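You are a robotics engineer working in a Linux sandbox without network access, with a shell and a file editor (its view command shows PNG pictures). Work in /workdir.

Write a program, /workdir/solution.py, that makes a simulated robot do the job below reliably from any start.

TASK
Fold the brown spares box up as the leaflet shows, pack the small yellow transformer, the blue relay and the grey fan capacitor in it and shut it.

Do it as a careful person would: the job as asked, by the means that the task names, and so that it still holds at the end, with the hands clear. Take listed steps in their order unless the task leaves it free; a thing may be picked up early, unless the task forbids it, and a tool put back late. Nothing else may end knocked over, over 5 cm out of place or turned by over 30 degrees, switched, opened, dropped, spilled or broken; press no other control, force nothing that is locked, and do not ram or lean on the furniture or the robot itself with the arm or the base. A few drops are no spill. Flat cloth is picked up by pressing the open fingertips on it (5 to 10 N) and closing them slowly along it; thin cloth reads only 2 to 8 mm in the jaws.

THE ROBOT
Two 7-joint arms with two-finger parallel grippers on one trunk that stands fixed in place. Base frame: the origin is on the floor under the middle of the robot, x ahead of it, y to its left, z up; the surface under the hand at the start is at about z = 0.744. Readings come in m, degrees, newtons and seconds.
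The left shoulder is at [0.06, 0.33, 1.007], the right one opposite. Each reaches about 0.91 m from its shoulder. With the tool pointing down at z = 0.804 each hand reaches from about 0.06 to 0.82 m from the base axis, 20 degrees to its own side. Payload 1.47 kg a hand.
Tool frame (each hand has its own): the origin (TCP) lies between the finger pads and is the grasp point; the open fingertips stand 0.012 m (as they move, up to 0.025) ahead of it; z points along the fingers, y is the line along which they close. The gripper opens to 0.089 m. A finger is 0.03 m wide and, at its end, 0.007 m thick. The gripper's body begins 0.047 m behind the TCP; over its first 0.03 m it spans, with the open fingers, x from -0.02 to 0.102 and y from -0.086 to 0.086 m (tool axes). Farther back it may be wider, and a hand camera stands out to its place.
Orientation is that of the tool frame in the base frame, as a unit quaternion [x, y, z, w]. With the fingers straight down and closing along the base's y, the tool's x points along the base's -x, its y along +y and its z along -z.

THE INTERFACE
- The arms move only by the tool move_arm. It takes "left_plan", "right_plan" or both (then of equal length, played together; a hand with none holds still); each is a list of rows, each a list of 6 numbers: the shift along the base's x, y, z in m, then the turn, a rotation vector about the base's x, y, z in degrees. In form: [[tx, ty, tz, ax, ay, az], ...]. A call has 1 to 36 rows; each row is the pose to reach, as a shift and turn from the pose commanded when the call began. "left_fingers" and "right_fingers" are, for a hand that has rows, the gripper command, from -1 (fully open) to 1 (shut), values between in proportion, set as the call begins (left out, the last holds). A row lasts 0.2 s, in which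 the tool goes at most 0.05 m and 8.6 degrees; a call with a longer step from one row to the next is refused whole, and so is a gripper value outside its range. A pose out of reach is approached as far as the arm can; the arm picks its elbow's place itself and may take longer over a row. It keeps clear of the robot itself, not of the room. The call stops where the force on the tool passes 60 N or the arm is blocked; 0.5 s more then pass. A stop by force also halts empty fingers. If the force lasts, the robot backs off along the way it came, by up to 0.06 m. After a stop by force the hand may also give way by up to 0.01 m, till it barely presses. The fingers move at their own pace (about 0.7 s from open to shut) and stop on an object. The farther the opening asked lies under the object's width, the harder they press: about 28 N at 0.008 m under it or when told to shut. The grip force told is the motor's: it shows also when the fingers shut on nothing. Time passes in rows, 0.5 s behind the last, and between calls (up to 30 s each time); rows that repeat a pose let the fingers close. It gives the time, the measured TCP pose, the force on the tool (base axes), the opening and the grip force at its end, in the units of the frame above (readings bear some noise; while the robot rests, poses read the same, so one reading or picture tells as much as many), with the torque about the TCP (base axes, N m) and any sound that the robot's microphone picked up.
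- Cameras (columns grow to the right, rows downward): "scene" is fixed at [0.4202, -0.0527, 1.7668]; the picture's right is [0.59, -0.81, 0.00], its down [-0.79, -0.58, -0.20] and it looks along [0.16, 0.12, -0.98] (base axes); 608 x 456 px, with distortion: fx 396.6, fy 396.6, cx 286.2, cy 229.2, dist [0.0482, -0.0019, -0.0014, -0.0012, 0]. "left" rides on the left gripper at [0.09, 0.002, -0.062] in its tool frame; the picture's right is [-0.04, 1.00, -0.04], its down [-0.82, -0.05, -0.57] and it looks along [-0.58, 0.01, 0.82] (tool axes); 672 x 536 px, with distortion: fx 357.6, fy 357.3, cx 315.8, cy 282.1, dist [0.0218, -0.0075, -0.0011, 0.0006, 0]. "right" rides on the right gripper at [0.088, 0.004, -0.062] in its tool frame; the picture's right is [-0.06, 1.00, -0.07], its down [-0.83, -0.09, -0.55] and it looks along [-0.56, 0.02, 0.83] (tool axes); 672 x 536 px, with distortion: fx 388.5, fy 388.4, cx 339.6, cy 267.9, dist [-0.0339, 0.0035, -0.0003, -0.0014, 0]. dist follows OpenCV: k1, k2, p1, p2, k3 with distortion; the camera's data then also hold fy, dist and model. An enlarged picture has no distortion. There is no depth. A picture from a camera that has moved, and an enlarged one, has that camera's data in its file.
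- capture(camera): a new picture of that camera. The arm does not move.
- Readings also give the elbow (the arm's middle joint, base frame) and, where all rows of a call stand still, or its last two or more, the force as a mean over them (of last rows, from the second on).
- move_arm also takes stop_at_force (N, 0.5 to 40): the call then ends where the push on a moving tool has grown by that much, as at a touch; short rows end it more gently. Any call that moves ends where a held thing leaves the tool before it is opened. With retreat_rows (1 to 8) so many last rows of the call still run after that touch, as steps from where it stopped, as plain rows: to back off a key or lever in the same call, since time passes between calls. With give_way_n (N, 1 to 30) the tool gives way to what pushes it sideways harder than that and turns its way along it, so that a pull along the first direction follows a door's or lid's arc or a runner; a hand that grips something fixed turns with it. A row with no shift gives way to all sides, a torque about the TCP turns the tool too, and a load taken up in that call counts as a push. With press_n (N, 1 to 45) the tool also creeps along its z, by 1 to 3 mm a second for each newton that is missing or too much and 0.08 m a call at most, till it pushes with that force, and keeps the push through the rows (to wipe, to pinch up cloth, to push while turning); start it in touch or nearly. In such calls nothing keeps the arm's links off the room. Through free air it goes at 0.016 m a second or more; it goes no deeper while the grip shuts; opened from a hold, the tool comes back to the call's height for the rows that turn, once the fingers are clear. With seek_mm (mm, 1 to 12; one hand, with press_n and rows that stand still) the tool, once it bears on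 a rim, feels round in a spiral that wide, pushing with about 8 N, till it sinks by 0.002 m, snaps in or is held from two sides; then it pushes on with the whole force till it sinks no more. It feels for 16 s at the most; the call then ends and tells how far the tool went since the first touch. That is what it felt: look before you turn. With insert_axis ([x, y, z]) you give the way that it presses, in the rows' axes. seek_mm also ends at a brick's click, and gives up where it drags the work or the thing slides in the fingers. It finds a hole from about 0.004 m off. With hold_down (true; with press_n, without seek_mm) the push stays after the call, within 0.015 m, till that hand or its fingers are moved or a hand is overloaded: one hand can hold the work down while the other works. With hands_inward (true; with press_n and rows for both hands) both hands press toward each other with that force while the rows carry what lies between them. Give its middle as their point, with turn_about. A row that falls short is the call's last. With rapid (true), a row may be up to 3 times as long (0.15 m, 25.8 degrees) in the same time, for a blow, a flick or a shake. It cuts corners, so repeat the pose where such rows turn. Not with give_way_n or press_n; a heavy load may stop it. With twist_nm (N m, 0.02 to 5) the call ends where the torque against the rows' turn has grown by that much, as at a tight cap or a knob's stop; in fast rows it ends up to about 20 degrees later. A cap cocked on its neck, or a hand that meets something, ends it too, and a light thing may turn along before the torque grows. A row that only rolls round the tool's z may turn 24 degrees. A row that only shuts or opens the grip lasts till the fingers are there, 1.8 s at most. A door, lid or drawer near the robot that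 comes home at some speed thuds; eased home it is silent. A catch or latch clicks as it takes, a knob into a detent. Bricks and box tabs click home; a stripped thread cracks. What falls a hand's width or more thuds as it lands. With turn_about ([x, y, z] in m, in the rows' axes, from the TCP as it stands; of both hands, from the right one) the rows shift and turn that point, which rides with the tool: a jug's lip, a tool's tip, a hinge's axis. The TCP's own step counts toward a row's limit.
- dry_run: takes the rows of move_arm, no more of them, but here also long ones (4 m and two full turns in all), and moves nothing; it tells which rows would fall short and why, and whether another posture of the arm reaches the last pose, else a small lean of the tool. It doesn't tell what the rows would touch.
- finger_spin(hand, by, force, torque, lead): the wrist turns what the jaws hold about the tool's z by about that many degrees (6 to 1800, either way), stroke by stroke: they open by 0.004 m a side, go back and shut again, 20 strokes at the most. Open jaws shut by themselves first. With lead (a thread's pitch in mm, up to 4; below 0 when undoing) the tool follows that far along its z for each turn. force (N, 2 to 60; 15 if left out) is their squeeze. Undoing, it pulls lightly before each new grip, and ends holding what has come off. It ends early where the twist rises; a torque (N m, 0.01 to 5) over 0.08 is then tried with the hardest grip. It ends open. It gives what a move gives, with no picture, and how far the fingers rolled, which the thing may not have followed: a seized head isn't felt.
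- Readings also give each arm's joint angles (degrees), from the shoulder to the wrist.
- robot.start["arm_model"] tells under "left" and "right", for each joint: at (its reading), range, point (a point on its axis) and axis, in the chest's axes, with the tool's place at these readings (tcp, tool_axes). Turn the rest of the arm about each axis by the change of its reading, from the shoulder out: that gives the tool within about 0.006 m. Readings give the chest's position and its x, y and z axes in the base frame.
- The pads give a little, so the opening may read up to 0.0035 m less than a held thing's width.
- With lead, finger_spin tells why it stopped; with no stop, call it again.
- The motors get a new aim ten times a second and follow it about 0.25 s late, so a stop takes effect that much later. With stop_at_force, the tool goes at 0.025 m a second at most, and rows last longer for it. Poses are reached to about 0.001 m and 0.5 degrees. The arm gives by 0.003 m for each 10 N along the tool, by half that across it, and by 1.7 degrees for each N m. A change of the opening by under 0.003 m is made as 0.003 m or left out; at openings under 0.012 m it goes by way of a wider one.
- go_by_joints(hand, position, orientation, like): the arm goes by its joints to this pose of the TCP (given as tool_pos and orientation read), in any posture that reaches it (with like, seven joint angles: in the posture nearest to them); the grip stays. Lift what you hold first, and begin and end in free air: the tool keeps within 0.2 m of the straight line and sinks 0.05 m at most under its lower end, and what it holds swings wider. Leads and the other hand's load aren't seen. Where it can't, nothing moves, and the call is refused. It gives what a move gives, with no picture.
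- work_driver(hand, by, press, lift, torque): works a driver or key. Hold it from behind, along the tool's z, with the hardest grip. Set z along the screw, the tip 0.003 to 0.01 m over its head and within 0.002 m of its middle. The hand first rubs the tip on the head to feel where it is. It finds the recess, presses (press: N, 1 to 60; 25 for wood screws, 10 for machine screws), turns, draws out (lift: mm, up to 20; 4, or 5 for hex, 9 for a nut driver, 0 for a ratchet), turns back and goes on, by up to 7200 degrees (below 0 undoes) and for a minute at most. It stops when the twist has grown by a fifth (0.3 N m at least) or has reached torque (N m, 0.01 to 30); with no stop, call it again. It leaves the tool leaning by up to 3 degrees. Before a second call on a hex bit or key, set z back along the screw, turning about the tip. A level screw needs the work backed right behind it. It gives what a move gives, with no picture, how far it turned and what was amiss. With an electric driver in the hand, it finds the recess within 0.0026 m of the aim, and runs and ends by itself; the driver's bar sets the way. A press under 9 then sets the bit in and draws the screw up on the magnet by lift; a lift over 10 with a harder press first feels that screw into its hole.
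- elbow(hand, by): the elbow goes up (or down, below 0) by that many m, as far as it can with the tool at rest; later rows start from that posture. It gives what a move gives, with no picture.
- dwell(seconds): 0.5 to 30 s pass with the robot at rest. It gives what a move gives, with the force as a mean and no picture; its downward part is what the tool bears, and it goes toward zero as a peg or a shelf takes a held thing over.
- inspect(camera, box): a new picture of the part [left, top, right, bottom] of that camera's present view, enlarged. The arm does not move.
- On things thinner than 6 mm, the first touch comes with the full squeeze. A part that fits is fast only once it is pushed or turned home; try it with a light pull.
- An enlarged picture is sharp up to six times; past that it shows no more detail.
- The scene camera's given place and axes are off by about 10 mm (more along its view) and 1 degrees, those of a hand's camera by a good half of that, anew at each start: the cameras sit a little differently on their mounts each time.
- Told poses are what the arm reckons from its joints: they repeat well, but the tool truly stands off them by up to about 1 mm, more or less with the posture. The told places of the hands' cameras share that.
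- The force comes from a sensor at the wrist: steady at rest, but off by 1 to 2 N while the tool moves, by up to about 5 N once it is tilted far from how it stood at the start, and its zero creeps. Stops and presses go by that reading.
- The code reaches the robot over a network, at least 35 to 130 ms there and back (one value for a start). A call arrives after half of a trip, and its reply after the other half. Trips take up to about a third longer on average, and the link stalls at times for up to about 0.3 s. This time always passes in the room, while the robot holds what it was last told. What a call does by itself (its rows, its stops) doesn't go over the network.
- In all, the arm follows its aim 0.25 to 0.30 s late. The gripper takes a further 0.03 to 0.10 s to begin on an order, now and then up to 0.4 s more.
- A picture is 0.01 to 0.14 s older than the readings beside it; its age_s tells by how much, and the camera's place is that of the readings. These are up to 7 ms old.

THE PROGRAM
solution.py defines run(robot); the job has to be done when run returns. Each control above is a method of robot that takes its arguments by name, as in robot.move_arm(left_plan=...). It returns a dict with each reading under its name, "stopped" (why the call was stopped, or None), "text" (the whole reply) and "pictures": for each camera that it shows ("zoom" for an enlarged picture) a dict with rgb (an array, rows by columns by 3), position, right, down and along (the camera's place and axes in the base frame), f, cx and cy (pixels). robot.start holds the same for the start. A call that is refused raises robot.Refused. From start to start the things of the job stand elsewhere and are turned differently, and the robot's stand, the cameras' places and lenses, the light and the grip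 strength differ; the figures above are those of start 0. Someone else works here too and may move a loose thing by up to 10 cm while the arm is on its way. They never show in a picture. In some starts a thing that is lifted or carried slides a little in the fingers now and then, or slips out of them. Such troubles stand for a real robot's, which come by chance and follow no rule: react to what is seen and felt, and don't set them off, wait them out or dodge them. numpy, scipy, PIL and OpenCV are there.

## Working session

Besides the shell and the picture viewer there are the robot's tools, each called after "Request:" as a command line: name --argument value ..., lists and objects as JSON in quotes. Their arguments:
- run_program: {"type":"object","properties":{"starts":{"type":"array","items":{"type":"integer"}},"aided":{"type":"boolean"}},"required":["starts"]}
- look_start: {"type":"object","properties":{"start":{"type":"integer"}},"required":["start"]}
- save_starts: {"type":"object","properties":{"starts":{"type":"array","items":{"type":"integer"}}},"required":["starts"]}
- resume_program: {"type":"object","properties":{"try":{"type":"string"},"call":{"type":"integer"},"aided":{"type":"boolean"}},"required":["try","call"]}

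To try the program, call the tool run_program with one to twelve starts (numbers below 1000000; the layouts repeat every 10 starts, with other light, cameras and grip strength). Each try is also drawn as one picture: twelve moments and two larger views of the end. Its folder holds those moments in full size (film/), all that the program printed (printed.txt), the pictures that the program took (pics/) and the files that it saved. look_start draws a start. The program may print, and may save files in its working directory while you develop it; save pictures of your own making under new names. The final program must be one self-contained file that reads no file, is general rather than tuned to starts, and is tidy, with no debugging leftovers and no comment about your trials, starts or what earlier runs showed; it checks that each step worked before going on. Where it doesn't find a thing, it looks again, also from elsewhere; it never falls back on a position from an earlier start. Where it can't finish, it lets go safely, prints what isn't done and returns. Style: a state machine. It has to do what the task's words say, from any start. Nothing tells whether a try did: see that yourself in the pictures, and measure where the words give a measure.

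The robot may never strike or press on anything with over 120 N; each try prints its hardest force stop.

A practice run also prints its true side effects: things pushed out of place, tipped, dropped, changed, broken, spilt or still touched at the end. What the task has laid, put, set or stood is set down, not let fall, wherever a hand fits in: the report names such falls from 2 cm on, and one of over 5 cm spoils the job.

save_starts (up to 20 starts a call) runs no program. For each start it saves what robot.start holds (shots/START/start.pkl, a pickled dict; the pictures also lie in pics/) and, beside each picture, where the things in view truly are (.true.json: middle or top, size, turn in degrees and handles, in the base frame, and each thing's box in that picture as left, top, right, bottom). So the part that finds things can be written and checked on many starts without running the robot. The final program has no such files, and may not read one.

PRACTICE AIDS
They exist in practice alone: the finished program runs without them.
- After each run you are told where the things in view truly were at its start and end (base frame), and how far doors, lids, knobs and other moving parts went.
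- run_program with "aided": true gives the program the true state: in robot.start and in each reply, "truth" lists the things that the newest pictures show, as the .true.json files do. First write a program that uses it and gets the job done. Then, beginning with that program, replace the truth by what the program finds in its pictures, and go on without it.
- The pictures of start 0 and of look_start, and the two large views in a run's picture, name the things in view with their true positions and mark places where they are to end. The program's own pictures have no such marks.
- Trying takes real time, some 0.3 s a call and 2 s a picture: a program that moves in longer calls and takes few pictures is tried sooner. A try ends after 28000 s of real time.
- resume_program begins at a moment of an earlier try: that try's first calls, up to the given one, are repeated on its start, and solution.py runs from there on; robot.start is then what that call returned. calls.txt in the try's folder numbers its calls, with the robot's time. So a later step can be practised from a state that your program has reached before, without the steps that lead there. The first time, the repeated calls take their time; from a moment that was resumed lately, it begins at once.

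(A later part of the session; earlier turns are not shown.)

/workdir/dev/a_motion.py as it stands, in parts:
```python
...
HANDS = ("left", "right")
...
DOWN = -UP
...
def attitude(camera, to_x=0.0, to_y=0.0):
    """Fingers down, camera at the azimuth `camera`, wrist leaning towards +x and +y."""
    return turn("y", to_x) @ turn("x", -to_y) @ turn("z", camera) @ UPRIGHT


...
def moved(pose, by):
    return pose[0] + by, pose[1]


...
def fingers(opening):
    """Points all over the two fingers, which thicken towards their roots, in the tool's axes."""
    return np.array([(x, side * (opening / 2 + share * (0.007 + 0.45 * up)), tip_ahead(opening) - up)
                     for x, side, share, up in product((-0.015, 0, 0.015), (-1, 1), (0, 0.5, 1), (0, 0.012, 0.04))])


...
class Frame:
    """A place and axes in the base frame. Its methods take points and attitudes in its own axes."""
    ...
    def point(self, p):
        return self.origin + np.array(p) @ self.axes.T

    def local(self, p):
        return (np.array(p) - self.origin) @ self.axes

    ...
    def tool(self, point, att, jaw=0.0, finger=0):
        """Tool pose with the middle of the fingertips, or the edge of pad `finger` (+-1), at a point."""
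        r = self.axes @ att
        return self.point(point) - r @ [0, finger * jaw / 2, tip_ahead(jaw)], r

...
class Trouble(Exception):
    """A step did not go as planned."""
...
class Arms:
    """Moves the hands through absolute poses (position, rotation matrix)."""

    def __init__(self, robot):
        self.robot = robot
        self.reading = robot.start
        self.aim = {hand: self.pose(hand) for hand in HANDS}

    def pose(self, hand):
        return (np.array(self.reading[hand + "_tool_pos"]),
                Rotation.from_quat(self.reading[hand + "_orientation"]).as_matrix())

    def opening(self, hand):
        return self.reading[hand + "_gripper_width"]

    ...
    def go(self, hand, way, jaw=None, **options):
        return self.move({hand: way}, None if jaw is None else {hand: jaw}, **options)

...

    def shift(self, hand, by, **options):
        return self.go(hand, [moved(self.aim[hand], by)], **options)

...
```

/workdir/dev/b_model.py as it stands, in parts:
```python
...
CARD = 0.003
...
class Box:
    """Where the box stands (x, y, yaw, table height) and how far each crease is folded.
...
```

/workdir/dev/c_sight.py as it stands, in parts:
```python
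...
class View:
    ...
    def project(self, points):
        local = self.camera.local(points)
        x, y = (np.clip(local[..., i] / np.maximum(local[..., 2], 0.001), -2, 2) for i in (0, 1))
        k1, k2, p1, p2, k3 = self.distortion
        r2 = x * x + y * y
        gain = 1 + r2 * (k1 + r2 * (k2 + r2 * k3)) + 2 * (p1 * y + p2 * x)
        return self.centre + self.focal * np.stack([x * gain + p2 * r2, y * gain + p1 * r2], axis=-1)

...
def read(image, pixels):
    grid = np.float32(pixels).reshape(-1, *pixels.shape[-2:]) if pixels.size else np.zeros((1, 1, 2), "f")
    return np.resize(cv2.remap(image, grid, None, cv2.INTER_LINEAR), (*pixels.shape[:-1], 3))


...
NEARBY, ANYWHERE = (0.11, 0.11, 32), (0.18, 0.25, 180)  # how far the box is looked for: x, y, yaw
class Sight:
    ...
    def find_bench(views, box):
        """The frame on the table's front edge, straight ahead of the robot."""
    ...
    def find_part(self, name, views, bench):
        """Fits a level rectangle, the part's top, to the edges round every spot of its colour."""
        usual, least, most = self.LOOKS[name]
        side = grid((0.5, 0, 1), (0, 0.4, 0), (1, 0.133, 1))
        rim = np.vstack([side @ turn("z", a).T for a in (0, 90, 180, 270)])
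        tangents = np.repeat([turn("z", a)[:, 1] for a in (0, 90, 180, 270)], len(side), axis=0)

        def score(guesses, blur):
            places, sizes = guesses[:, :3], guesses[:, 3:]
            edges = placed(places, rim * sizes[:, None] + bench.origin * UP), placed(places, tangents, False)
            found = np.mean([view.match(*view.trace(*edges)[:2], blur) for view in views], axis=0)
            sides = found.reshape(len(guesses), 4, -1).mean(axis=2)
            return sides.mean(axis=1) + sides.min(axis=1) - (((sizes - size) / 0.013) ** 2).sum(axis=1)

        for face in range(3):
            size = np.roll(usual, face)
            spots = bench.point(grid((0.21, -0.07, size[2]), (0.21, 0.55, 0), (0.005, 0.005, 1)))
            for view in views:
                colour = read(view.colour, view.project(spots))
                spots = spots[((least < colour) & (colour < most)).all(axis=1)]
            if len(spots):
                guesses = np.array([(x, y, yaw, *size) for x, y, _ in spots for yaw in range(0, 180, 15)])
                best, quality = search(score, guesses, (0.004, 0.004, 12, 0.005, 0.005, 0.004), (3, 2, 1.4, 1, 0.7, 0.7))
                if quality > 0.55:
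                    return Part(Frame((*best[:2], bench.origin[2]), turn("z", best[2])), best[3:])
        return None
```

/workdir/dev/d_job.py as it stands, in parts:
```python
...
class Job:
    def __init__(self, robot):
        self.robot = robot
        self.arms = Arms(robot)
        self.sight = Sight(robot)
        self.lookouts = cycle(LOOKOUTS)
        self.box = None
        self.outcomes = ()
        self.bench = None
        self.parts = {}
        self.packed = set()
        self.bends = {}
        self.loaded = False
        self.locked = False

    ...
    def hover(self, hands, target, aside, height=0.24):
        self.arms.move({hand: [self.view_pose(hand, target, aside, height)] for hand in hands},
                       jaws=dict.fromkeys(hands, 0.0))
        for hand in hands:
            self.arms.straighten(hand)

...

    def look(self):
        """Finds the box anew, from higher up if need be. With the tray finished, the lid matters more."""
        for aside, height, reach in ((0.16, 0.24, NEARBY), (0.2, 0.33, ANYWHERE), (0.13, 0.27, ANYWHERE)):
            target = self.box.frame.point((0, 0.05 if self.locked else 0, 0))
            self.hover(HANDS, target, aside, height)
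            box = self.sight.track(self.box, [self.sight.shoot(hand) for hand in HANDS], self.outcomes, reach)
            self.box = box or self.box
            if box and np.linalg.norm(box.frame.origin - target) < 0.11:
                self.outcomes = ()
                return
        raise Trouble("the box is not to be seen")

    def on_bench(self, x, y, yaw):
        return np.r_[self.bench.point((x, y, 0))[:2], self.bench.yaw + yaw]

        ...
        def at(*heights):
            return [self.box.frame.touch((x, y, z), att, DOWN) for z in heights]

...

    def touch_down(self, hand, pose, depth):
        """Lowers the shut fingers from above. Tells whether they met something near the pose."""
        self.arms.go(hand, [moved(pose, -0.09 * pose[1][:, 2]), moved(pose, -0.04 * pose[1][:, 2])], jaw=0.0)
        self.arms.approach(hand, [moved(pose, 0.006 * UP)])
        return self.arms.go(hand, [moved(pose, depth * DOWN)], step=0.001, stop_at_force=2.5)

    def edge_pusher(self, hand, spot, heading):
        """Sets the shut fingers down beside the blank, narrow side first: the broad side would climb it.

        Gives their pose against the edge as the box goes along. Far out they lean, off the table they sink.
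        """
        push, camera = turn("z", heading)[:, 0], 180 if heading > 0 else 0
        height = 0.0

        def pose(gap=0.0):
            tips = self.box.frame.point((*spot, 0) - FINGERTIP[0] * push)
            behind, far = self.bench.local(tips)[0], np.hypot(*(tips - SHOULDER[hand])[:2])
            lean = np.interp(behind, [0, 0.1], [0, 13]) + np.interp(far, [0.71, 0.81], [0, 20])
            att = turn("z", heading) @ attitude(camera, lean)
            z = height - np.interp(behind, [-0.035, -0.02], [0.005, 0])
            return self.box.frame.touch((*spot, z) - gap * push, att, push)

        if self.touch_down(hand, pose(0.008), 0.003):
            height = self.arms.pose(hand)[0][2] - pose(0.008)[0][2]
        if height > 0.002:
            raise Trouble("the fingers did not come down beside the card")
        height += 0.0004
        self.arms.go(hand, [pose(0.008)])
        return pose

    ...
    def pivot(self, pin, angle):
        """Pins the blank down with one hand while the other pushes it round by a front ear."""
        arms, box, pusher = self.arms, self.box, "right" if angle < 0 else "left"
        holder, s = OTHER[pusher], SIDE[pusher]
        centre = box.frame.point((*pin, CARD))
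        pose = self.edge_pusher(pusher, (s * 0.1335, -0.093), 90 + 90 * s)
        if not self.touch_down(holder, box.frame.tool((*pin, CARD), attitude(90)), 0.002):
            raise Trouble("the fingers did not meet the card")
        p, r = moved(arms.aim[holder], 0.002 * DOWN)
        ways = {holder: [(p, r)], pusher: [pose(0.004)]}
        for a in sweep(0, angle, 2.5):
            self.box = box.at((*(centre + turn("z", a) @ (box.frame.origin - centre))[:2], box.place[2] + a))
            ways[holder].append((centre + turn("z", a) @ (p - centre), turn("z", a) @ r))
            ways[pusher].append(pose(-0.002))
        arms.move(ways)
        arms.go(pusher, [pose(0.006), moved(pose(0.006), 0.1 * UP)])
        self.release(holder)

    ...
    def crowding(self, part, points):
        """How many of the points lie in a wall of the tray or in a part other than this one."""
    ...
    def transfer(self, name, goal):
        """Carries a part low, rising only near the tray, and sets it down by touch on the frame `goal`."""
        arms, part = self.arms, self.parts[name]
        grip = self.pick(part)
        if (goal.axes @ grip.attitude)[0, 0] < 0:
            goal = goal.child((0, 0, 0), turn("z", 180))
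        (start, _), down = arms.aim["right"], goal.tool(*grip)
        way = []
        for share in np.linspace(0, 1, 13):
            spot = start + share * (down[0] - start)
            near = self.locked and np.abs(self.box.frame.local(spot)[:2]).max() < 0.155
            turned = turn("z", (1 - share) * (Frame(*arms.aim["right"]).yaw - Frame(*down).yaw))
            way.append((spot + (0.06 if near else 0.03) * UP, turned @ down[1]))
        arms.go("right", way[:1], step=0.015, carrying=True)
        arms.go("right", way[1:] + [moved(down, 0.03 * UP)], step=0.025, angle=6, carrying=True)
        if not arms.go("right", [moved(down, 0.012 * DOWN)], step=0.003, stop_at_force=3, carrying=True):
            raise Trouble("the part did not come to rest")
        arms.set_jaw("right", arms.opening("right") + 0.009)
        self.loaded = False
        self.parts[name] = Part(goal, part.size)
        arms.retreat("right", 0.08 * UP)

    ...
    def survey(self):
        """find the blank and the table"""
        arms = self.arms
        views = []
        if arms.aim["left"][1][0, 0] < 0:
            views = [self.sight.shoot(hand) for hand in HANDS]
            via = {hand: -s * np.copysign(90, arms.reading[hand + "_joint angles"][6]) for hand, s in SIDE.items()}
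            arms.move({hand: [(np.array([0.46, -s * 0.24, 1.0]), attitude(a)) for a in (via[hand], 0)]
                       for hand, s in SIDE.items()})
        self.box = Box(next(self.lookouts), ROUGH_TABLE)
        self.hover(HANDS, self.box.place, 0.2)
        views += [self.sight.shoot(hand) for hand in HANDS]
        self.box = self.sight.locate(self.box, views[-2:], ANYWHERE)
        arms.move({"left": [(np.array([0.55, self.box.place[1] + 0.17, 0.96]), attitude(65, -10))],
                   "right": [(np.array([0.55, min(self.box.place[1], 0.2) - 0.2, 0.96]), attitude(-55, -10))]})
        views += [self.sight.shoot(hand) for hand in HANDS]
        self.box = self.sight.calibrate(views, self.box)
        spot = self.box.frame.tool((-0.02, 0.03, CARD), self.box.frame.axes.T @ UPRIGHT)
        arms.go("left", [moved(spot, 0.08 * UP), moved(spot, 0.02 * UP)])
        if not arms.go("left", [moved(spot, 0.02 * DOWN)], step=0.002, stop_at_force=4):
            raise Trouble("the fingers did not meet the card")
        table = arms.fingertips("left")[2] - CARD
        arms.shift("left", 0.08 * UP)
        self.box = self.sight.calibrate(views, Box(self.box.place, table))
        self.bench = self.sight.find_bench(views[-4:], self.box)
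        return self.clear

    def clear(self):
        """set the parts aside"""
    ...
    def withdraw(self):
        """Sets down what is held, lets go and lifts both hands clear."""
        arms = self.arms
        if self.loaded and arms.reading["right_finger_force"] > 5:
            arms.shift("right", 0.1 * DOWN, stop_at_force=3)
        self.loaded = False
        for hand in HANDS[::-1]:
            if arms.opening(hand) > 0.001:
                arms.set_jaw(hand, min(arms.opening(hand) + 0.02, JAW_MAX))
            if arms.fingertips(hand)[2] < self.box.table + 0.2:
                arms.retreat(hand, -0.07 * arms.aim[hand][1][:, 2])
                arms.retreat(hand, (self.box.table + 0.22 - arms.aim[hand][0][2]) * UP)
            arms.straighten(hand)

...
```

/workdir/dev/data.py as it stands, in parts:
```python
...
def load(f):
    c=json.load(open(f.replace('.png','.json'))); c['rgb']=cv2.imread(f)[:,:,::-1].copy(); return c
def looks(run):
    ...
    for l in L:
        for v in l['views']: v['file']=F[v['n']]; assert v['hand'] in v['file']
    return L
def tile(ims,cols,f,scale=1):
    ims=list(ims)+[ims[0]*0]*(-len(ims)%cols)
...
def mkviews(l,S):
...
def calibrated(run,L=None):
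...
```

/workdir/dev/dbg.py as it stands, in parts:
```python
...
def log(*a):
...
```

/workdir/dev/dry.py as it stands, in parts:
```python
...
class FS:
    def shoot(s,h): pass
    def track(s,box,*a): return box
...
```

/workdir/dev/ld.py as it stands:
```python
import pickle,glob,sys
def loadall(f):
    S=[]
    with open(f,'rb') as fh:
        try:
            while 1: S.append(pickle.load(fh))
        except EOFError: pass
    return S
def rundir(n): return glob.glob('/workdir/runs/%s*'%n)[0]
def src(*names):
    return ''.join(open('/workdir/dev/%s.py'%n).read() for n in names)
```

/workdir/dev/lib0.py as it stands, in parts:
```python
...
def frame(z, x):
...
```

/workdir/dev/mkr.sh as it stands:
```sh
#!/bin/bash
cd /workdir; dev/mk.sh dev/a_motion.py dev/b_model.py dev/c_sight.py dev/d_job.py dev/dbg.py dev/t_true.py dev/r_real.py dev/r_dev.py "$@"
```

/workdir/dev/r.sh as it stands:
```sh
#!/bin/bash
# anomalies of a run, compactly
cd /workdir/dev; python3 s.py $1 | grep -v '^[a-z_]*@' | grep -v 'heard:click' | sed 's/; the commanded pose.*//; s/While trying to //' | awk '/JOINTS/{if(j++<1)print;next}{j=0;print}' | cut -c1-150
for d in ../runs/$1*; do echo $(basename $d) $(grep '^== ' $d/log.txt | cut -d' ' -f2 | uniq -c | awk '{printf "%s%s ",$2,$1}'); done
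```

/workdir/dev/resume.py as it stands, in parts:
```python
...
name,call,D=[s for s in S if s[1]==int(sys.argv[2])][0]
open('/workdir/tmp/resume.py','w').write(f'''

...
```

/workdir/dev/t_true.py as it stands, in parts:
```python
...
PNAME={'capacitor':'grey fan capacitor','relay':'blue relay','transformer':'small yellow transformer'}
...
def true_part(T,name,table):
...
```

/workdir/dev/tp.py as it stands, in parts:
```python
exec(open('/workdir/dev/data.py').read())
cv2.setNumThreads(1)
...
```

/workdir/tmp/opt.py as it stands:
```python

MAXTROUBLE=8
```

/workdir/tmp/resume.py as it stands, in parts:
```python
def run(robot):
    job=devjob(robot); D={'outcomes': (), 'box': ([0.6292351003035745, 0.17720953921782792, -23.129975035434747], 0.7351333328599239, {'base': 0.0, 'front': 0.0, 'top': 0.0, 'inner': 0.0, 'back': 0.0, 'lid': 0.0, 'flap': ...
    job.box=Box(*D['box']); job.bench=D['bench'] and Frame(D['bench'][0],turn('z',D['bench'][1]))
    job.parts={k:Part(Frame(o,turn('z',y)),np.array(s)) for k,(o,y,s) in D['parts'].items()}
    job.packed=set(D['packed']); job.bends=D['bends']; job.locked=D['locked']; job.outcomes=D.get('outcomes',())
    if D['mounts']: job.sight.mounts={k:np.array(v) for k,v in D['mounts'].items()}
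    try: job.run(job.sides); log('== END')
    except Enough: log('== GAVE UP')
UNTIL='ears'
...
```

View /workdir/tmp/a.png

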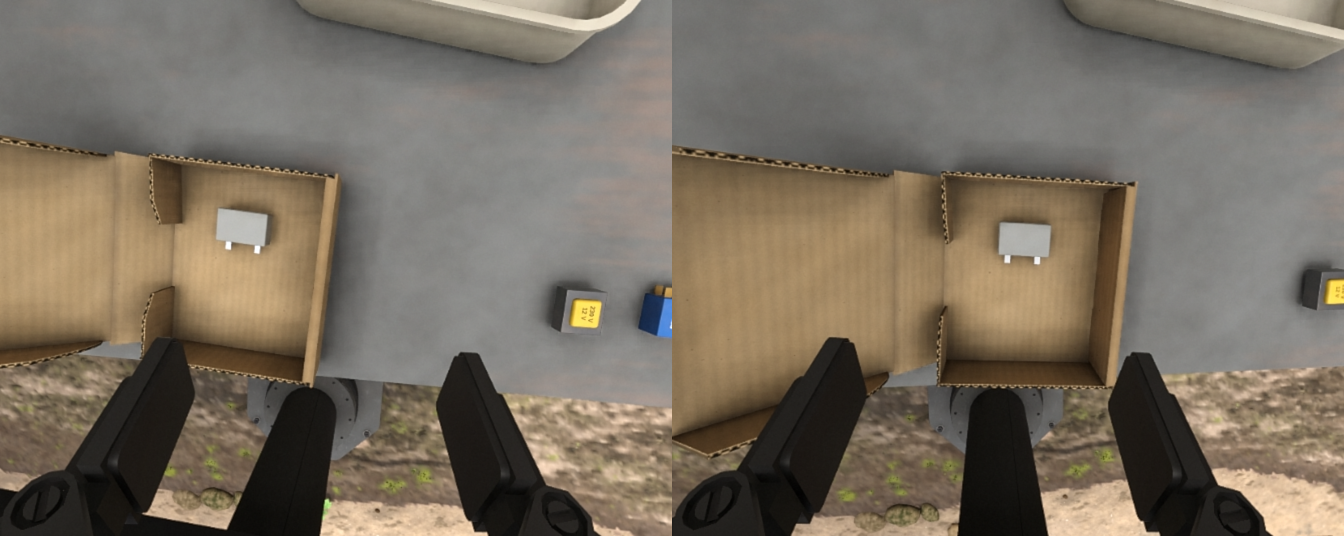

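```bash
cd /workdir; python3 - <<'E'
import re
a=open('dev/a_motion.py').read()
a=a.replace('''    def shift(self, hand, by, **options):
''','''    def feel(self, hand, pose, step, **options):
        """Creeps towards a pose and tells whether the hand met something. A touch counts once it repeats."""
        for _ in range(5):
            before = self.pose(hand)[0]
            if not self.go(hand, [pose], step=step, stop_at_force=3.5, **options):
                return False
            if np.linalg.norm(self.pose(hand)[0] - before) < 0.0007:
                break
        return True

    def shift(self, hand, by, **options):
''')
open('dev/a_motion.py','w').write(a)
d=open('dev/d_job.py').read()
def rep(x,y):
    global d
    assert d.count(x)==1,(x,d.count(x)); d=d.replace(x,y)
rep('def touch_down(self, hand, pose, depth):','def touch_down(self, hand, pose):')
rep('return self.arms.go(hand, [moved(pose, depth * DOWN)], step=0.001, stop_at_force=2.5)','return self.arms.feel(hand, moved(pose, 0.005 * DOWN), 0.001)')
rep('self.touch_down(hand, pose(0.008), 0.003)','self.touch_down(hand, pose(0.008))')
rep('box.frame.tool((*pin, CARD), attitude(90)), 0.002)','box.frame.tool((*pin, CARD), attitude(90)))')
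rep('if not arms.go("right", [moved(down, 0.012 * DOWN)], step=0.003, stop_at_force=3, carrying=True):','if not arms.feel("right", moved(down, 0.012 * DOWN), 0.003, carrying=True):')
rep('if not arms.go("left", [moved(spot, 0.02 * DOWN)], step=0.002, stop_at_force=4):','if not arms.feel("left", moved(spot, 0.02 * DOWN), 0.002):')
rep('arms.shift("right", 0.1 * DOWN, stop_at_force=3)','arms.feel("right", moved(arms.aim["right"], 0.1 * DOWN), 0.004)')
rep('''        """Finds the box anew, from higher up if need be. With the tray finished, the lid matters more."""
        for aside, height, reach in ((0.16, 0.24, NEARBY), (0.2, 0.33, ANYWHERE), (0.13, 0.27, ANYWHERE)):
            target = self.box.frame.point((0, 0.05 if self.locked else 0, 0))
            self.hover(HANDS, target, aside, height)
            box = self.sight.track(self.box, [self.sight.shoot(hand) for hand in HANDS], self.outcomes, reach)
            self.box = box or self.box
            if box and np.linalg.norm(box.frame.origin - target) < 0.11:
                self.outcomes = ()
                return
        raise Trouble("the box is not to be seen")
''','''        """Finds the box anew: where it should be, else round where it was last seen, else further off."""
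        searches = [(self.box.place, 0.16, 0.24, NEARBY), (self.last_seen, 0.2, 0.33, ANYWHERE),
                    (self.on_bench(0.08, 0.2, 0), 0.13, 0.3, ANYWHERE), (self.on_bench(0.08, -0.05, 0), 0.13, 0.3, ANYWHERE)]
        while searches:
            place, aside, height, reach = searches.pop(0)
            guess = self.box.at(place)
            target = guess.frame.point((0, 0.05 if self.locked else 0, 0))
            self.hover(HANDS, target, aside, height)
            box = self.sight.track(guess, [self.sight.shoot(hand) for hand in HANDS], self.outcomes, reach)
            if box and reach == NEARBY:
                self.box, self.last_seen, self.outcomes = box, box.place, ()
                return
            if box:
                searches.insert(0, (box.place, 0.15, 0.25, NEARBY))
        raise Trouble("the box is not to be seen")
''')
rep('''        self.box = None
        self.outcomes''','''        self.box = None
        self.last_seen = None
        self.outcomes''')
rep('''        self.bench = self.sight.find_bench(views[-4:], self.box)
''','''        self.last_seen, self.bench = self.box.place, self.sight.find_bench(views[-4:], self.box)
''')
open('dev/d_job.py','w').write(d)
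r=open('dev/resume.py').read()
r=r.replace("job.box=Box(*D['box']);","job.box=Box(*D['box']); job.last_seen=job.box.place;")
open('dev/resume.py','w').write(r)
E
cat runs/05[5689]*/log.txt | grep "SEE track v2" | sed 's/.*agr //' | cut -d' ' -f1 | sort -n | awk '{a[NR]=$1}END{print NR,a[1],a[2],a[3],a[5],a[10],a[int(NR/2)]}';  cat runs/05[5689]*/log.txt | grep "SEE track v1" | sed 's/.*agr //' | cut -d' ' -f1 | sort -n | awk '{a[NR]=$1}END{print NR,a[1],a[2],a[3],a[5],a[10],a[int(NR/2)]}'; grep -c "track NONE" runs/05[5689]*/log.txt | grep -v ":0"
```

```text
469 0.59 0.61 0.63 0.63 0.64 0.77
136 0.55 0.57 0.58 0.60 0.61 0.69
runs/056_start2/log.txt:18
runs/059_start6/log.txt:24
```

```bash
cd /workdir; python3 - <<'E'
d=open('dev/d_job.py').read()
i=d.index('    def look(self):'); j=d.index('    def on_bench')
d=d[:i]+'''    def sighting(self, place, aside=0.16, height=0.24, reach=NEARBY):
        """The box as both hands see it near a place, or None. With the tray finished, the lid matters more."""
        guess = self.box.at(place)
        self.hover(HANDS, guess.frame.point((0, 0.05 if self.locked else 0, 0)), aside, height)
        return self.sight.track(guess, [self.sight.shoot(hand) for hand in HANDS], self.outcomes, reach)

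    def look(self):
        """Finds the box anew: where it should be, else round where it was last seen, else further off."""
        wider = [self.last_seen, self.on_bench(0.08, 0.2, 0), self.on_bench(0.08, -0.05, 0)]
        for place, *how in [(self.box.place,)] + [(place, 0.19, 0.32, ANYWHERE) for place in wider]:
            box = self.sighting(place, *how)
            if box and (how or np.hypot(*(box.place - place)[:2]) > 0.06):
                box = self.sighting(box.place, 0.14, 0.26)
            if box:
                self.box, self.last_seen, self.outcomes = box, box.place, ()
                return
        raise Trouble("the box is not to be seen")

'''+d[j:]
open('dev/d_job.py','w').write(d)
E
python3 dev/resume.py 059_start6; python3 dev/resume.py 059_start6 104; python3 - <<'E'
s=open('/workdir/tmp/resume.py').read().replace('job.last_seen=job.box.place','job.last_seen=np.array([.589,-.016,10.])')
open('/workdir/tmp/resume.py','w').write(s+'\nMAXTROUBLE=8\n')
E
dev/mkr.sh tmp/resume.py
```

```text
[('survey', 0), ('clear', 13), ('clear', 38), ('clear', 56), ('clear', 74), ('sides', 75), ('sides', 88), ('sides', 104), ('sides', 114), ('sides', 123), ('sides', 132), ('sides', 141), ('sides', 150), ('sides', 159), ('sides', 168)]
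/workdir/runs/059_start6 sides 104
```

Request:
resume_program --try "059_start6" --call 104 --aided true

```text
start 6: the program ran to its end; ended at 1005 s after 393 calls; force stops 0; side effects: none; picture: runs/060_start6/film.png
truly, at the start (base frame, m): brown spares box middle [0.575, 0.323, 0.733], turned 13.0 degrees; small yellow transformer middle [0.492, 0.037, 0.743], turned 130.0 degrees; brown spares box inside top [0.574, 0.324, 0.735], turned 13.0 degrees; blue relay middle [0.709, -0.012, 0.742], turned -70.0 degrees; grey fan capacitor middle [0.503, 0.106, 0.741], turned -33.0 degrees; brown spares box left back ear middle [0.445, 0.396, 0.733], turned to 0.0 degrees (shut 90.0, open 0.0); brown spares box left side middle [0.467, 0.298, 0.733], turned to 0.0 degrees (shut 90.0, open 0.0); brown spares box left front ear middle [0.489, 0.198, 0.733], turned to -0.0 degrees (shut 90.0, open 0.0); brown spares box left lid wing middle [0.433, 0.495, 0.733], turned to 0.0 degrees (shut 90.0, open 0.0); brown spares box inner wall middle [0.609, 0.171, 0.733], turned to 0.0 degrees (shut 90.0, open 0.0); brown spares box back wall middle [0.553, 0.421, 0.733], turned to -0.0 degrees (shut 90.0, open 0.0); brown spares box wall top middle [0.603, 0.198, 0.733], turned to -0.0 degrees (shut 90.0, open 0.0); brown spares box lid middle [0.532, 0.514, 0.733], turned to 0.0 degrees (shut 90.0, open 0.0); brown spares box front wall middle [0.597, 0.224, 0.733], turned to -0.0 degrees (shut 90.0, open 0.0); brown spares box lid flap middle [0.512, 0.603, 0.733], turned to 0.0 degrees (shut 90.0, open 0.0); brown spares box right back ear middle [0.66, 0.445, 0.733], turned to 0.0 degrees (shut 90.0, open 0.0)
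truly, at the end (base frame, m): brown spares box middle [0.527, 0.02, 0.733], turned 0.0 degrees; brown spares box inside top [0.527, 0.022, 0.735], turned 0.0 degrees; brown spares box wall top middle [0.527, -0.053, 0.782], turned to 83.5 degrees (shut 90.0, open 0.0); brown spares box lid flap middle [0.527, -0.045, 0.761], turned to 86.7 degrees (shut 90.0, open 0.0); brown spares box front wall middle [0.527, -0.057, 0.757], turned to 89.4 degrees (shut 90.0, open 0.0); brown spares box inner wall middle [0.527, -0.049, 0.758], turned to 95.6 degrees (shut 90.0, open 0.0); brown spares box lid middle [0.527, 0.027, 0.781], turned to 93.0 degrees (shut 90.0, open 0.0); brown spares box left lid wing middle [0.448, 0.025, 0.763], turned to 97.3 degrees (shut 90.0, open 0.0); brown spares box left side middle [0.441, 0.021, 0.757], turned to 90.2 degrees (shut 90.0, open 0.0); brown spares box back wall middle [0.528, 0.098, 0.757], turned to 87.4 degrees (shut 90.0, open 0.0); brown spares box right lid wing middle [0.608, 0.024, 0.762], turned to 94.9 degrees (shut 90.0, open 0.0); brown spares box right side middle [0.613, 0.02, 0.757], turned to 91.5 degrees (shut 90.0, open 0.0); leaflet middle [0.862, 0.333, 0.864], turned -85.0 degrees
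truly, parts that move: brown spares box left back ear turns from 90 (shut) to 0 (open) degrees: 0 at the start, -75.1 to 158.4 on the way, 89.4 at the end; brown spares box left side turns from 90 (shut) to 0 (open) degrees: 0 at the start, 0 to 159.8 on the way, 90.2 at the end; brown spares box left front ear turns from 90 (shut) to 0 (open) degrees: -0 at the start, -73 to 153.6 on the way, 89.6 at the end; brown spares box left lid wing turns from 90 (shut) to 0 (open) degrees: 0 at the start, 0 to 166.2 on the way, 97.3 at the end; brown spares box inner wall turns from 90 (shut) to 0 (open) degrees: 0 at the start, 0 to 109.2 on the way, 95.6 at the end; brown spares box back wall turns from 90 (shut) to 0 (open) degrees: -0 at the start, -1.1 to 90.6 on the way, 87.4 at the end; brown spares box wall top turns from 90 (shut) to 0 (open) degrees: -0 at the start, -0 to 98.1 on the way, 83.5 at the end; brown spares box lid turns from 90 (shut) to 0 (open) degrees: 0 at the start, -0.5 to 93 on the way, 93 at the end
```

```bash
cd /workdir; sed -i "s/| grep -v 'heard:click'/| grep -v 'heard:click' | grep -Ev 'SEE (capacitor|relay|transformer) NONE'/" dev/r.sh; dev/r.sh 060; python3 dev/touches.py 060 3.5; head -30 runs/060_start6/log.txt | grep -v capt | cut -c1-120
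```

```text
##### 060_start6 497 1005.2 s capture
    SEE track NONE !!
    174 JOINTSl[ -3 -17  33 171  41  24  93]
END  
060_start6 sides4 ears3 front_wall2 roll5 back_wall2 wings2 flap2 pack4 shut2 END1
060_start6  | r* 0.2 dF0.5 nx-0.4 | r* -0.4 dF0.0 nx-0.2 | r* -0.2 dF-0.3 nx-0.4 | l* 3.1 dF0.5 nx3.1 | l* 3.1 dF0.0 nx2.8 | r* 9.2 dF0.6 nx9.1 | r* 9.1 dF-0.1 nx10.5 | r* 8.6 dF0.7 nx8.6 | r* 8.6 dF-0.1 nx9.2 | r* 9.0 dF1.4 nx9.0 | r* 9.0 dF0.6 nx9.9
== sides at call 104
105 moveLR t198 box(588,-17,733)y10t0
106 go_b t199
SEE track NONE !!
109 moveLR t202
SEE track v2 (588 -17 10.0) err 0.3 0.5 0.0 agr 0.94 
112 moveLR t209
SEE track v2 (589 -17 10.1) err 0.6 0.3 0.1 agr 0.93 
115 moveR t212
116 moveR t214
117 moveR t216 STOP row 9 (right hand): the force on the tool changed by as much as was a
118 moveR t218 STOP row 5 (right hand): the force on the tool changed by as much as was a
119 moveR t220 STOP row 5 (right hand): the force on the tool changed by as much as was a
120 moveR t220
121 moveL t224
122 moveL t226
123 moveL t229 STOP row 10 (left hand): the force on the tool changed by as much as was a
124 moveL t230 STOP row 4 (left hand): the force on the tool changed by as much as was as
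125 moveLR t238 RFE-2 box(409,80,733)y-71t0 Fl(-0.1,0.8,6.1)
126 moveLR t239 RFE-1 box(403,105,733)y-80t0 Fl(-0.1,0.7,6.0) Fr(0.8,-1.3,0.1)
127 moveR t241 Fl(-0.1,1.1,6.0)
128 moveL t242
129 moveL t244
== sides at call 129
```

```bash
cd /workdir; python3 dev/resume.py 059_start9; cat > tmp/drop.py <<'E'

MAXTROUBLE=14; UNTIL='shut'
DROPS=[-0.105,None,-0.074,None,-0.05,None]
_go=Arms.go
_tr=Job.transfer
def tr(self,name,goal):
    globals()['JOB']=self; return _tr(self,name,goal)
Job.transfer=tr
_cg=Job.choose_grip
def cg(self,part):
    g,play=_cg(self,part); pose=part.frame.tool(*g)
    log('GRIP at',np.round(self.box.frame.local(part.frame.origin)*1000),'tips',np.round(g.tips*1000),'z',np.round(pose[1][:,2],2),'yaw %.0f w %.0f play %.0f crowd %d'%(Frame(*pose).yaw,g.width*1000,play*1000,self.crowding(part,Frame(*pose).point(fingers(g.width+play)))))
    return g,play
Job.choose_grip=cg
def go(self,hand,way,jaw=None,**o):
    if o.get('carrying') and len(way)>5 and DROPS:
        y=DROPS.pop(0)
        if y is not None:
            Y=np.array([JOB.box.frame.local(p)[1] for p,_ in way[:-1]]); k=int(np.argmin(abs(Y-y)))
            _go(self,hand,way[:k]+[moved(way[k],JOB.box.frame.axes[:,1]*(y-Y[k]))],**o)
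            _go(self,hand,[self.aim[hand]]*2,jaw=self.opening(hand)+0.008)
            raise Trouble('test drop')
    return _go(self,hand,way,jaw,**o)
Arms.go=go
E
```

```text
[('survey', 0), ('clear', 13), ('clear', 38), ('clear', 55), ('clear', 73), ('sides', 74), ('sides', 86), ('sides', 101), ('sides', 116), ('sides', 131), ('ears', 134), ('ears', 157), ('ears', 180), ('front_wall', 183), ('front_wall', 197), ('roll', 202), ('roll', 212), ('roll', 226), ('roll', 254), ('roll', 264), ('back_wall', 267), ('back_wall', 282), ('wings', 285), ('wings', 337), ('flap', 341), ('flap', 353), ('pack', 357), ('pack', 374), ('pack', 395), ('pack', 421), ('shut', 439), ('shut', 457)]
```

```bash
cd /workdir; python3 dev/resume.py 059_start9 357; dev/mkr.sh tmp/resume.py tmp/drop.py
```

```text
/workdir/runs/059_start9 pack 357
```

Request:
resume_program --try "059_start9" --call 357 --aided true

```text
start 9: the program ran to its end; ended at 1011 s after 156 calls; force stops 0; side effects: none; picture: runs/061_start9/film.png
truly, at the start (base frame, m): brown spares box middle [0.629, 0.14, 0.744], turned -2.0 degrees; small yellow transformer middle [0.785, 0.085, 0.753], turned 30.0 degrees; brown spares box inside top [0.629, 0.142, 0.745], turned -2.0 degrees; blue relay middle [0.76, -0.1, 0.753], turned 154.0 degrees; grey fan capacitor middle [0.653, -0.186, 0.752], turned -82.0 degrees; brown spares box left back ear middle [0.522, 0.244, 0.744], turned to 0.0 degrees (shut 90.0, open 0.0); brown spares box left side middle [0.518, 0.144, 0.744], turned to -0.0 degrees (shut 90.0, open 0.0); brown spares box left lid wing middle [0.535, 0.343, 0.744], turned to 0.0 degrees (shut 90.0, open 0.0); brown spares box left front ear middle [0.514,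 0.042, 0.744], turned to -0.0 degrees (shut 90.0, open 0.0); brown spares box back wall middle [0.632, 0.241, 0.744], turned to -0.0 degrees (shut 90.0, open 0.0); brown spares box lid middle [0.636, 0.336, 0.744], turned to 0.0 degrees (shut 90.0, open 0.0); brown spares box front wall middle [0.625, 0.039, 0.744], turned to -0.0 degrees (shut 90.0, open 0.0)
truly, at the end (base frame, m): brown spares box middle [0.602, -0.004, 0.744], turned 0.0 degrees; small yellow transformer middle [0.568, -0.024, 0.756], turned 0.0 degrees; brown spares box inside top [0.602, -0.002, 0.745], turned 0.0 degrees; blue relay middle [0.564, 0.028, 0.769], turned 101.0 degrees; grey fan capacitor middle [0.637, 0.001, 0.755], turned 89.0 degrees; brown spares box left side middle [0.515, -0.004, 0.768], turned to 90.1 degrees (shut 90.0, open 0.0); brown spares box left lid wing middle [0.522, 0.154, 0.838], turned to 94.7 degrees (shut 90.0, open 0.0); brown spares box left back ear middle [0.542, 0.069, 0.768], turned to 91.6 degrees (shut 90.0, open 0.0); brown spares box wall top middle [0.602, -0.077, 0.792], turned to 85.7 degrees (shut 90.0, open 0.0); brown spares box left front ear middle [0.544, -0.077, 0.768], turned to 89.6 degrees (shut 90.0, open 0.0); brown spares box inner wall middle [0.602, -0.074, 0.769], turned to 93.4 degrees (shut 90.0, open 0.0); brown spares box front wall middle [0.602, -0.081, 0.768], turned to 89.4 degrees (shut 90.0, open 0.0); brown spares box lid middle [0.602, 0.164, 0.822], turned to 0.2 degrees (shut 90.0, open 0.0); brown spares box back wall middle [0.602, 0.091, 0.76], turned to 40.6 degrees (shut 90.0, open 0.0); brown spares box lid flap middle [0.602, 0.216, 0.888], turned to 54.9 degrees (shut 90.0, open 0.0); brown spares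 box right back ear middle [0.661, 0.069, 0.767], turned to 90.4 degrees (shut 90.0, open 0.0)
truly, parts that move: brown spares box left back ear turns from 90 (shut) to 0 (open) degrees: 0 at the start, -73 to 158.2 on the way, 91.6 at the end; brown spares box left side turns from 90 (shut) to 0 (open) degrees: -0 at the start, -0 to 159.2 on the way, 90.1 at the end; brown spares box left lid wing turns from 90 (shut) to 0 (open) degrees: 0 at the start, -0.2 to 162.3 on the way, 94.7 at the end; brown spares box left front ear turns from 90 (shut) to 0 (open) degrees: -0 at the start, -71.5 to 153.2 on the way, 89.6 at the end; brown spares box back wall turns from 90 (shut) to 0 (open) degrees: -0 at the start, -1.1 to 90 on the way, 40.6 at the end; brown spares box lid turns from 90 (shut) to 0 (open) degrees: 0 at the start, -0.2 to 10.5 on the way, 0.2 at the end; brown spares box front wall turns from 90 (shut) to 0 (open) degrees: -0 at the start, -1.9 to 90.6 on the way, 89.4 at the end; brown spares box lid flap turns from 90 (shut) to 0 (open) degrees: 0 at the start, -1.5 to 96.8 on the way, 54.9 at the end
```

```bash
cd /workdir; grep -E "^==|GRIP|PRINT|!!|heard|box\(" runs/061*/log.txt | grep -v NONE | cut -c1-150
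```

```text
== pack at call 357
358 moveLR t765 LS90 LFE90 RFE90 FW89 WT86 IW93 BW41 FL55 LW95 RW99 box(600,-4,744)y0t0
GRIP at [ -75. -440.    0.] tips [0. 0. 6.] z [ 0.  0. -1.] yaw -5 w 46 play 22 crowd 0
PRINT While trying to pack the parts: test drop
== pack at call 375
GRIP at [   1. -109.    0.] tips [0. 0. 9.] z [ 0.07  0.16 -0.98] yaw 67 w 36 play 22 crowd 0
== pack at call 398
GRIP at [ -64. -367.    0.] tips [0. 0. 6.] z [ 0.  0. -1.] yaw -5 w 30 play 22 crowd 0
PRINT While trying to pack the parts: test drop
== pack at call 421
SEE relay (535 -183 45) size 30 23 36 err 0.6 -1.9 47 !!
SEE relay (536 -181 44) size 37 25 22 err 1.3 -0.1 46 !!
GRIP at [ -64. -177.    0.] tips [0. 0. 6.] z [ 0.  0. -1.] yaw 44 w 25 play 22 crowd 0
440 moveR t906 box(601,-4,744)y0t0 Fr(0.5,-1.4,1.2) Gr22.1/28N STOP row 13 (right hand): the force on the tool changed by as much as was 
441 moveR t907 box(602,-3,744)y0t0 Fr(0.1,-1.7,1.6) Gr22.1/28N STOP row 3 (right hand): the force on the tool changed by as much as was a
== pack at call 443
SEE relay (557 27 0) size 34 25 20 err -0.5 7.0 -90 !!
SEE relay (564 25 1) size 34 25 19 err -2.6 -0.2 -89 !!
GRIP at [ -53. -296.    0.] tips [0. 0. 6.] z [ 0.  0. -1.] yaw -8 w 37 play 22 crowd 0
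PRINT While trying to pack the parts: test drop
== pack at call 470
SEE relay (556 28 1) size 34 25 19 err 1.6 7.5 75 !!
SEE relay (564 25 3) size 34 25 19 err -2.5 0.9 77 !!
SEE relay (562 26 91) size 36 32 22 err -1.0 2.4 -15 !!
GRIP at [-35. -49.   0.] tips [0. 0. 9.] z [ 0.   -0.17 -0.98] yaw -90 w 52 play 12 crowd 5
491 moveR t981 box(602,-4,744)y0t0 Fr(1.1,-1.7,-2.0) Gr44.9/28N
== pack at call 496
SEE relay (557 27 1) size 34 25 21 err 0.3 7.0 80 !!
SEE relay (564 25 -0) size 33 25 19 err -2.8 0.9 79 !!
SEE transformer (564 -24 91) size 38 36 21 err -3.6 0.2 -89 !!
SEE relay (563 29 -179) size 33 25 21 err 1.3 0.8 80 !!
== shut at call 513
== GAVE UP
```

```bash
cd /workdir; cat > tmp/q.py <<'E'
exec(open('/workdir/dev/data.py').read())
exec(src('c_sight').replace('if quality > 0.55:','Q.append("%.2f %s"%(quality,np.round(best*(1e3,1e3,1,1e3,1e3,1e3)).astype(int).tolist()))\n                if 0:'))
Q=[]
L=looks('061'); S,box,V=calibrated('059_start9'); bench=S.find_bench(V[-4:],box); ims=[]
for l in L:
    if l['kind']=='part' and l['name']=='relay' and l['call']>421:
        V=mkviews(l,S); del Q[:]; p=S.find_part('relay',V,bench); print(l['call'],*Q)
for l in L:
    if l['kind']=='part' and (l['name'],l['call']) in [(n,c) for n,cs in (('capacitor',range(384,392)),('relay',range(432,438)),('transformer',range(486,491)),('relay',range(511,515))) for c in cs]:
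        V=mkviews(l,S); T=true_part(l['T'],l['name'],box.table)
        ims+=[cv2.resize(cv2.getRectSubPix(V[1].rgb,(200,200),tuple(V[1].project(T.frame.point((0,0,0.01))))),None,fx=1.5,fy=1.5)]
tile(ims,4,'a')
E
python3 tmp/q.py
```

```text
Traceback (most recent call last):
  File "/workdir/tmp/q.py", line 4, in <module>
    L=looks('061'); S,box,V=calibrated('059_start9'); bench=S.find_bench(V[-4:],box); ims=[]
  File "<string>", line 11, in looks
AssertionError
```

View /workdir/tmp/a.png

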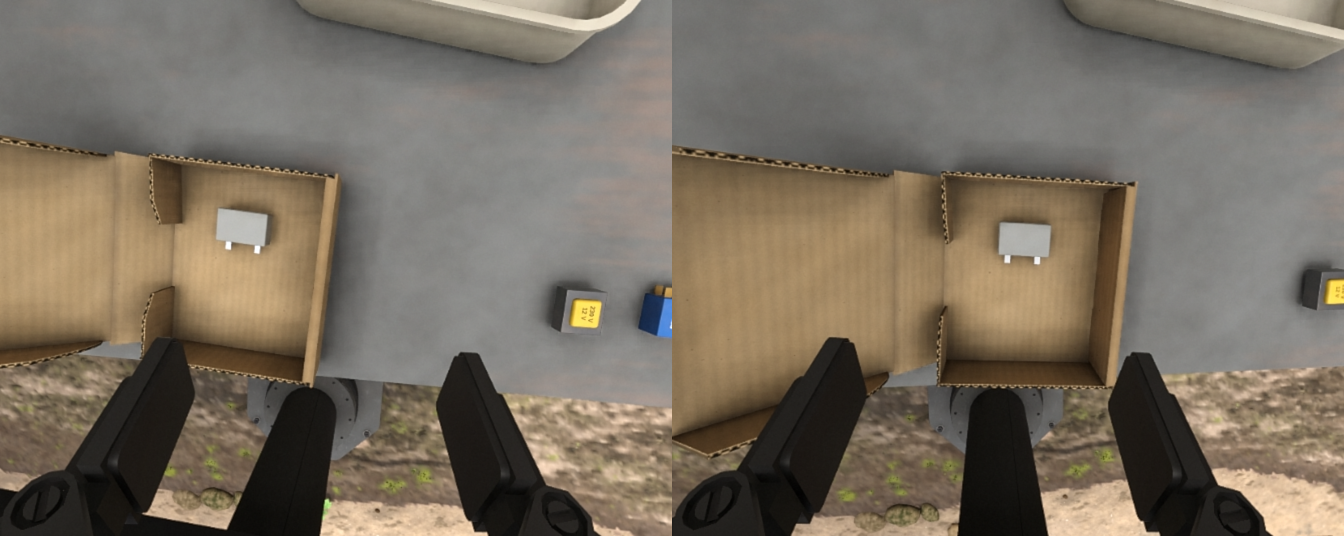

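```bash
cd /workdir; ls runs/061*/pics | head -8 | tr '\n' ' '; python3 - <<'E'
s=open('/workdir/dev/data.py').read()
s=s.replace("    for l in L:\n        for v in l['views']: v['file']","    F=F[len(F)-1-max(v['n'] for l in L for v in l['views']):]\n    for l in L:\n        for v in l['views']: v['file']")
open('/workdir/dev/data.py','w').write(s)
E
python3 tmp/q.py
```

```text
407_right.json 407_right.png 410_left.json 410_left.png 411_right.json 411_right.png 415_right.json 415_right.png 430 0.37 [527, -189, 44, 37, 26, 22] 0.54 [531, -187, 133, 20, 34, 29] 0.85 [535, -183, 45, 30, 23, 36]
434 0.60 [536, -181, 44, 37, 25, 22] 0.74 [536, -181, 133, 23, 34, 30] 0.97 [535, -181, 46, 30, 23, 37]
453 0.74 [557, 27, 0, 34, 25, 20] 0.73 [560, 28, 90, 23, 33, 29] 0.84 [563, 28, 183, 30, 23, 36]
457 0.87 [564, 25, 1, 34, 25, 19] 0.65 [564, 30, 88, 18, 33, 29] 0.91 [564, 29, 0, 30, 23, 40]
461
479 0.72 [556, 28, 1, 34, 25, 19] 0.74 [559, 28, 91, 24, 33, 27] 0.90 [563, 28, 2, 31, 23, 38]
483 0.86 [564, 25, 3, 34, 25, 19] 0.66 [564, 32, 91, 21, 32, 30] 0.91 [565, 29, 1, 30, 23, 40]
487 0.75 [562, 26, 91, 36, 32, 22] 0.76 [563, 34, 91, 17, 33, 30] 0.78 [564, 29, 0, 30, 23, 38]
505 0.70 [557, 27, 1, 34, 25, 21] 0.73 [560, 27, 91, 24, 33, 28] 0.87 [563, 28, 2, 31, 21, 38]
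509 0.87 [564, 25, 0, 33, 25, 19] 0.70 [564, 30, 91, 18, 33, 29] 0.96 [565, 28, 0, 31, 23, 39]
513 0.69 [563, 29, 181, 33, 25, 21] 0.74 [563, 32, 92, 18, 32, 30] 0.93 [564, 28, 1, 30, 22, 39]
```

View /workdir/tmp/a.png

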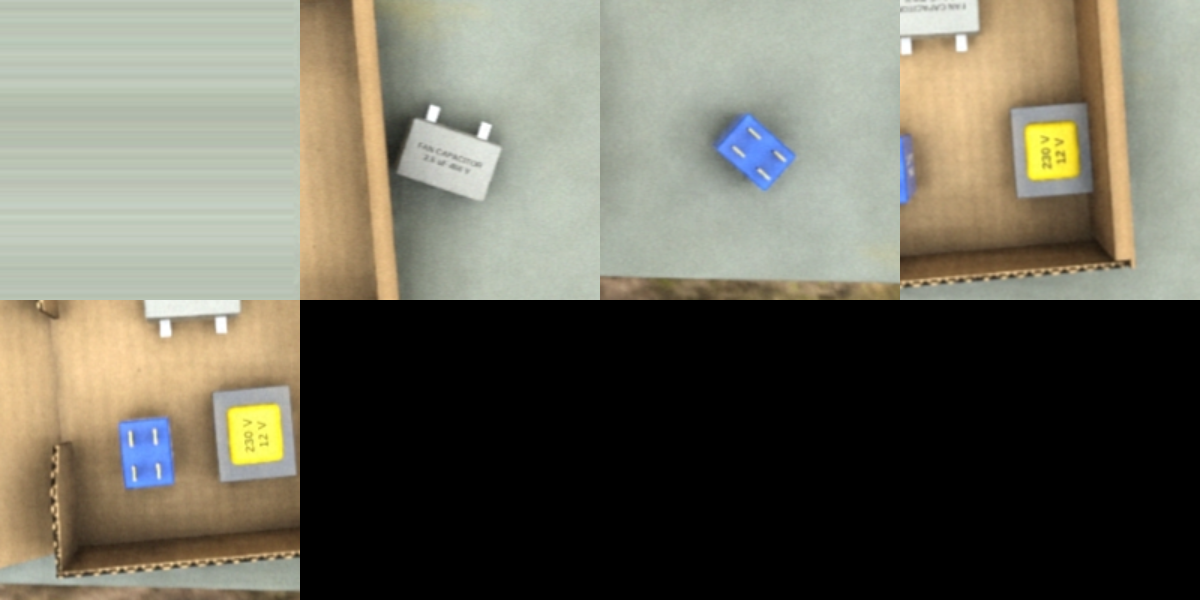

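```bash
cd /workdir; nproc; cat > tmp/q.py <<'E'
exec(open('/workdir/dev/data.py').read())
exec(src('c_sight').replace('if quality > 0.55:','Q[face]=(quality,best)\n                if 0:'))
cv2.setNumThreads(1)
Q={}
for run in sys.argv[1:]:
    L=looks(run); S,box,V=calibrated(run); bench=S.find_bench(V[-4:],box); R={n:[] for n in PNAME}; t0=time.time(); n=0
    for l in L:
        if l['kind']!='part': continue
        T=true_part(l['T'],l['name'],box.table); c=json.load(open(l['views'][1]['file'].replace('.png','.json')))
        if abs(c['position'][1]-0.03-T.frame.origin[1])>0.06: continue
        V=mkviews(l,S); Q.clear(); S.find_part(l['name'],V,bench); n+=1
        if 0 in Q: R[l['name']].append((Q[0][0],Q[0][0]-max(Q.get(k,[0])[0] for k in (1,2))))
    print(run,'t%.1f'%((time.time()-t0)/n),*['%s n%d q%.2f m%s'%(k[:3],len(v),min(a for a,b in v),np.sort([b for a,b in v])[:2].round(2)) for k,v in R.items()],flush=True)
E
export OMP_NUM_THREADS=1 OPENBLAS_NUM_THREADS=1
python3 tmp/q.py 059_start3 059_start5 056_start10 056_start11 056_start14 058_start2 055_start8 > tmp/o4.txt 2>&1 & python3 tmp/q.py 059_start7 059_start9 056_start16 056_start19 058_start13 058_start22 058_start4 > tmp/o6.txt 2>&1; wait; cat tmp/o4.txt tmp/o6.txt
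```

```text
2
059_start3 t0.5 cap n12 q1.00 m[0.16 0.2 ] rel n11 q0.95 m[-0.06 -0.02] tra n6 q1.10 m[0.42 0.42]
059_start5 t0.5 cap n11 q0.97 m[0.15 0.16] rel n10 q0.97 m[0.14 0.22] tra n7 q0.69 m[0.25 0.26]
056_start10 t0.4 cap n5 q1.05 m[0.25 0.29] rel n6 q1.14 m[0.22 0.32] tra n9 q0.84 m[0.05 0.06]
056_start11 t0.4 cap n6 q1.16 m[0.4  0.44] rel n7 q1.05 m[0.34 0.38] tra n7 q0.89 m[0.34 0.45]
056_start14 t0.5 cap n6 q1.19 m[0.37 0.45] rel n5 q1.14 m[0.25 0.28] tra n7 q0.96 m[0.42 0.45]
058_start2 t0.5 cap n6 q1.00 m[0.1  0.25] rel n6 q1.07 m[0.22 0.27] tra n5 q0.89 m[0.2 0.2]
055_start8 t0.5 cap n6 q1.06 m[0.38 0.4 ] rel n5 q1.11 m[0.33 0.34] tra n5 q1.15 m[0.55 0.6 ]
059_start7 t0.5 cap n12 q1.10 m[0.35 0.37] rel n10 q1.05 m[0.21 0.23] tra n8 q0.61 m[0.04 0.07]
059_start9 t0.5 cap n10 q0.96 m[0.27 0.27] rel n9 q0.88 m[0.09 0.1 ] tra n5 q0.94 m[0.29 0.42]
056_start16 t0.6 cap n5 q1.21 m[0.48 0.5 ] rel n6 q1.05 m[0.35 0.36] tra n5 q1.22 m[0.58 0.6 ]
056_start19 t0.5 cap n5 q0.98 m[0.17 0.37] rel n6 q0.89 m[0.06 0.12] tra n5 q0.81 m[0.33 0.34]
058_start13 t0.6 cap n6 q0.94 m[0.12 0.25] rel n6 q1.02 m[0.15 0.22] tra n5 q1.19 m[0.55 0.59]
058_start22 t0.6 cap n10 q1.04 m[0.2  0.24] rel n6 q1.06 m[0.14 0.23] tra n5 q0.99 m[0.31 0.32]
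058_start4 t0.4 cap n5 q1.11 m[0.33 0.44] rel n5 q1.10 m[0.25 0.3 ] tra n5 q0.87 m[0.36 0.47]
```

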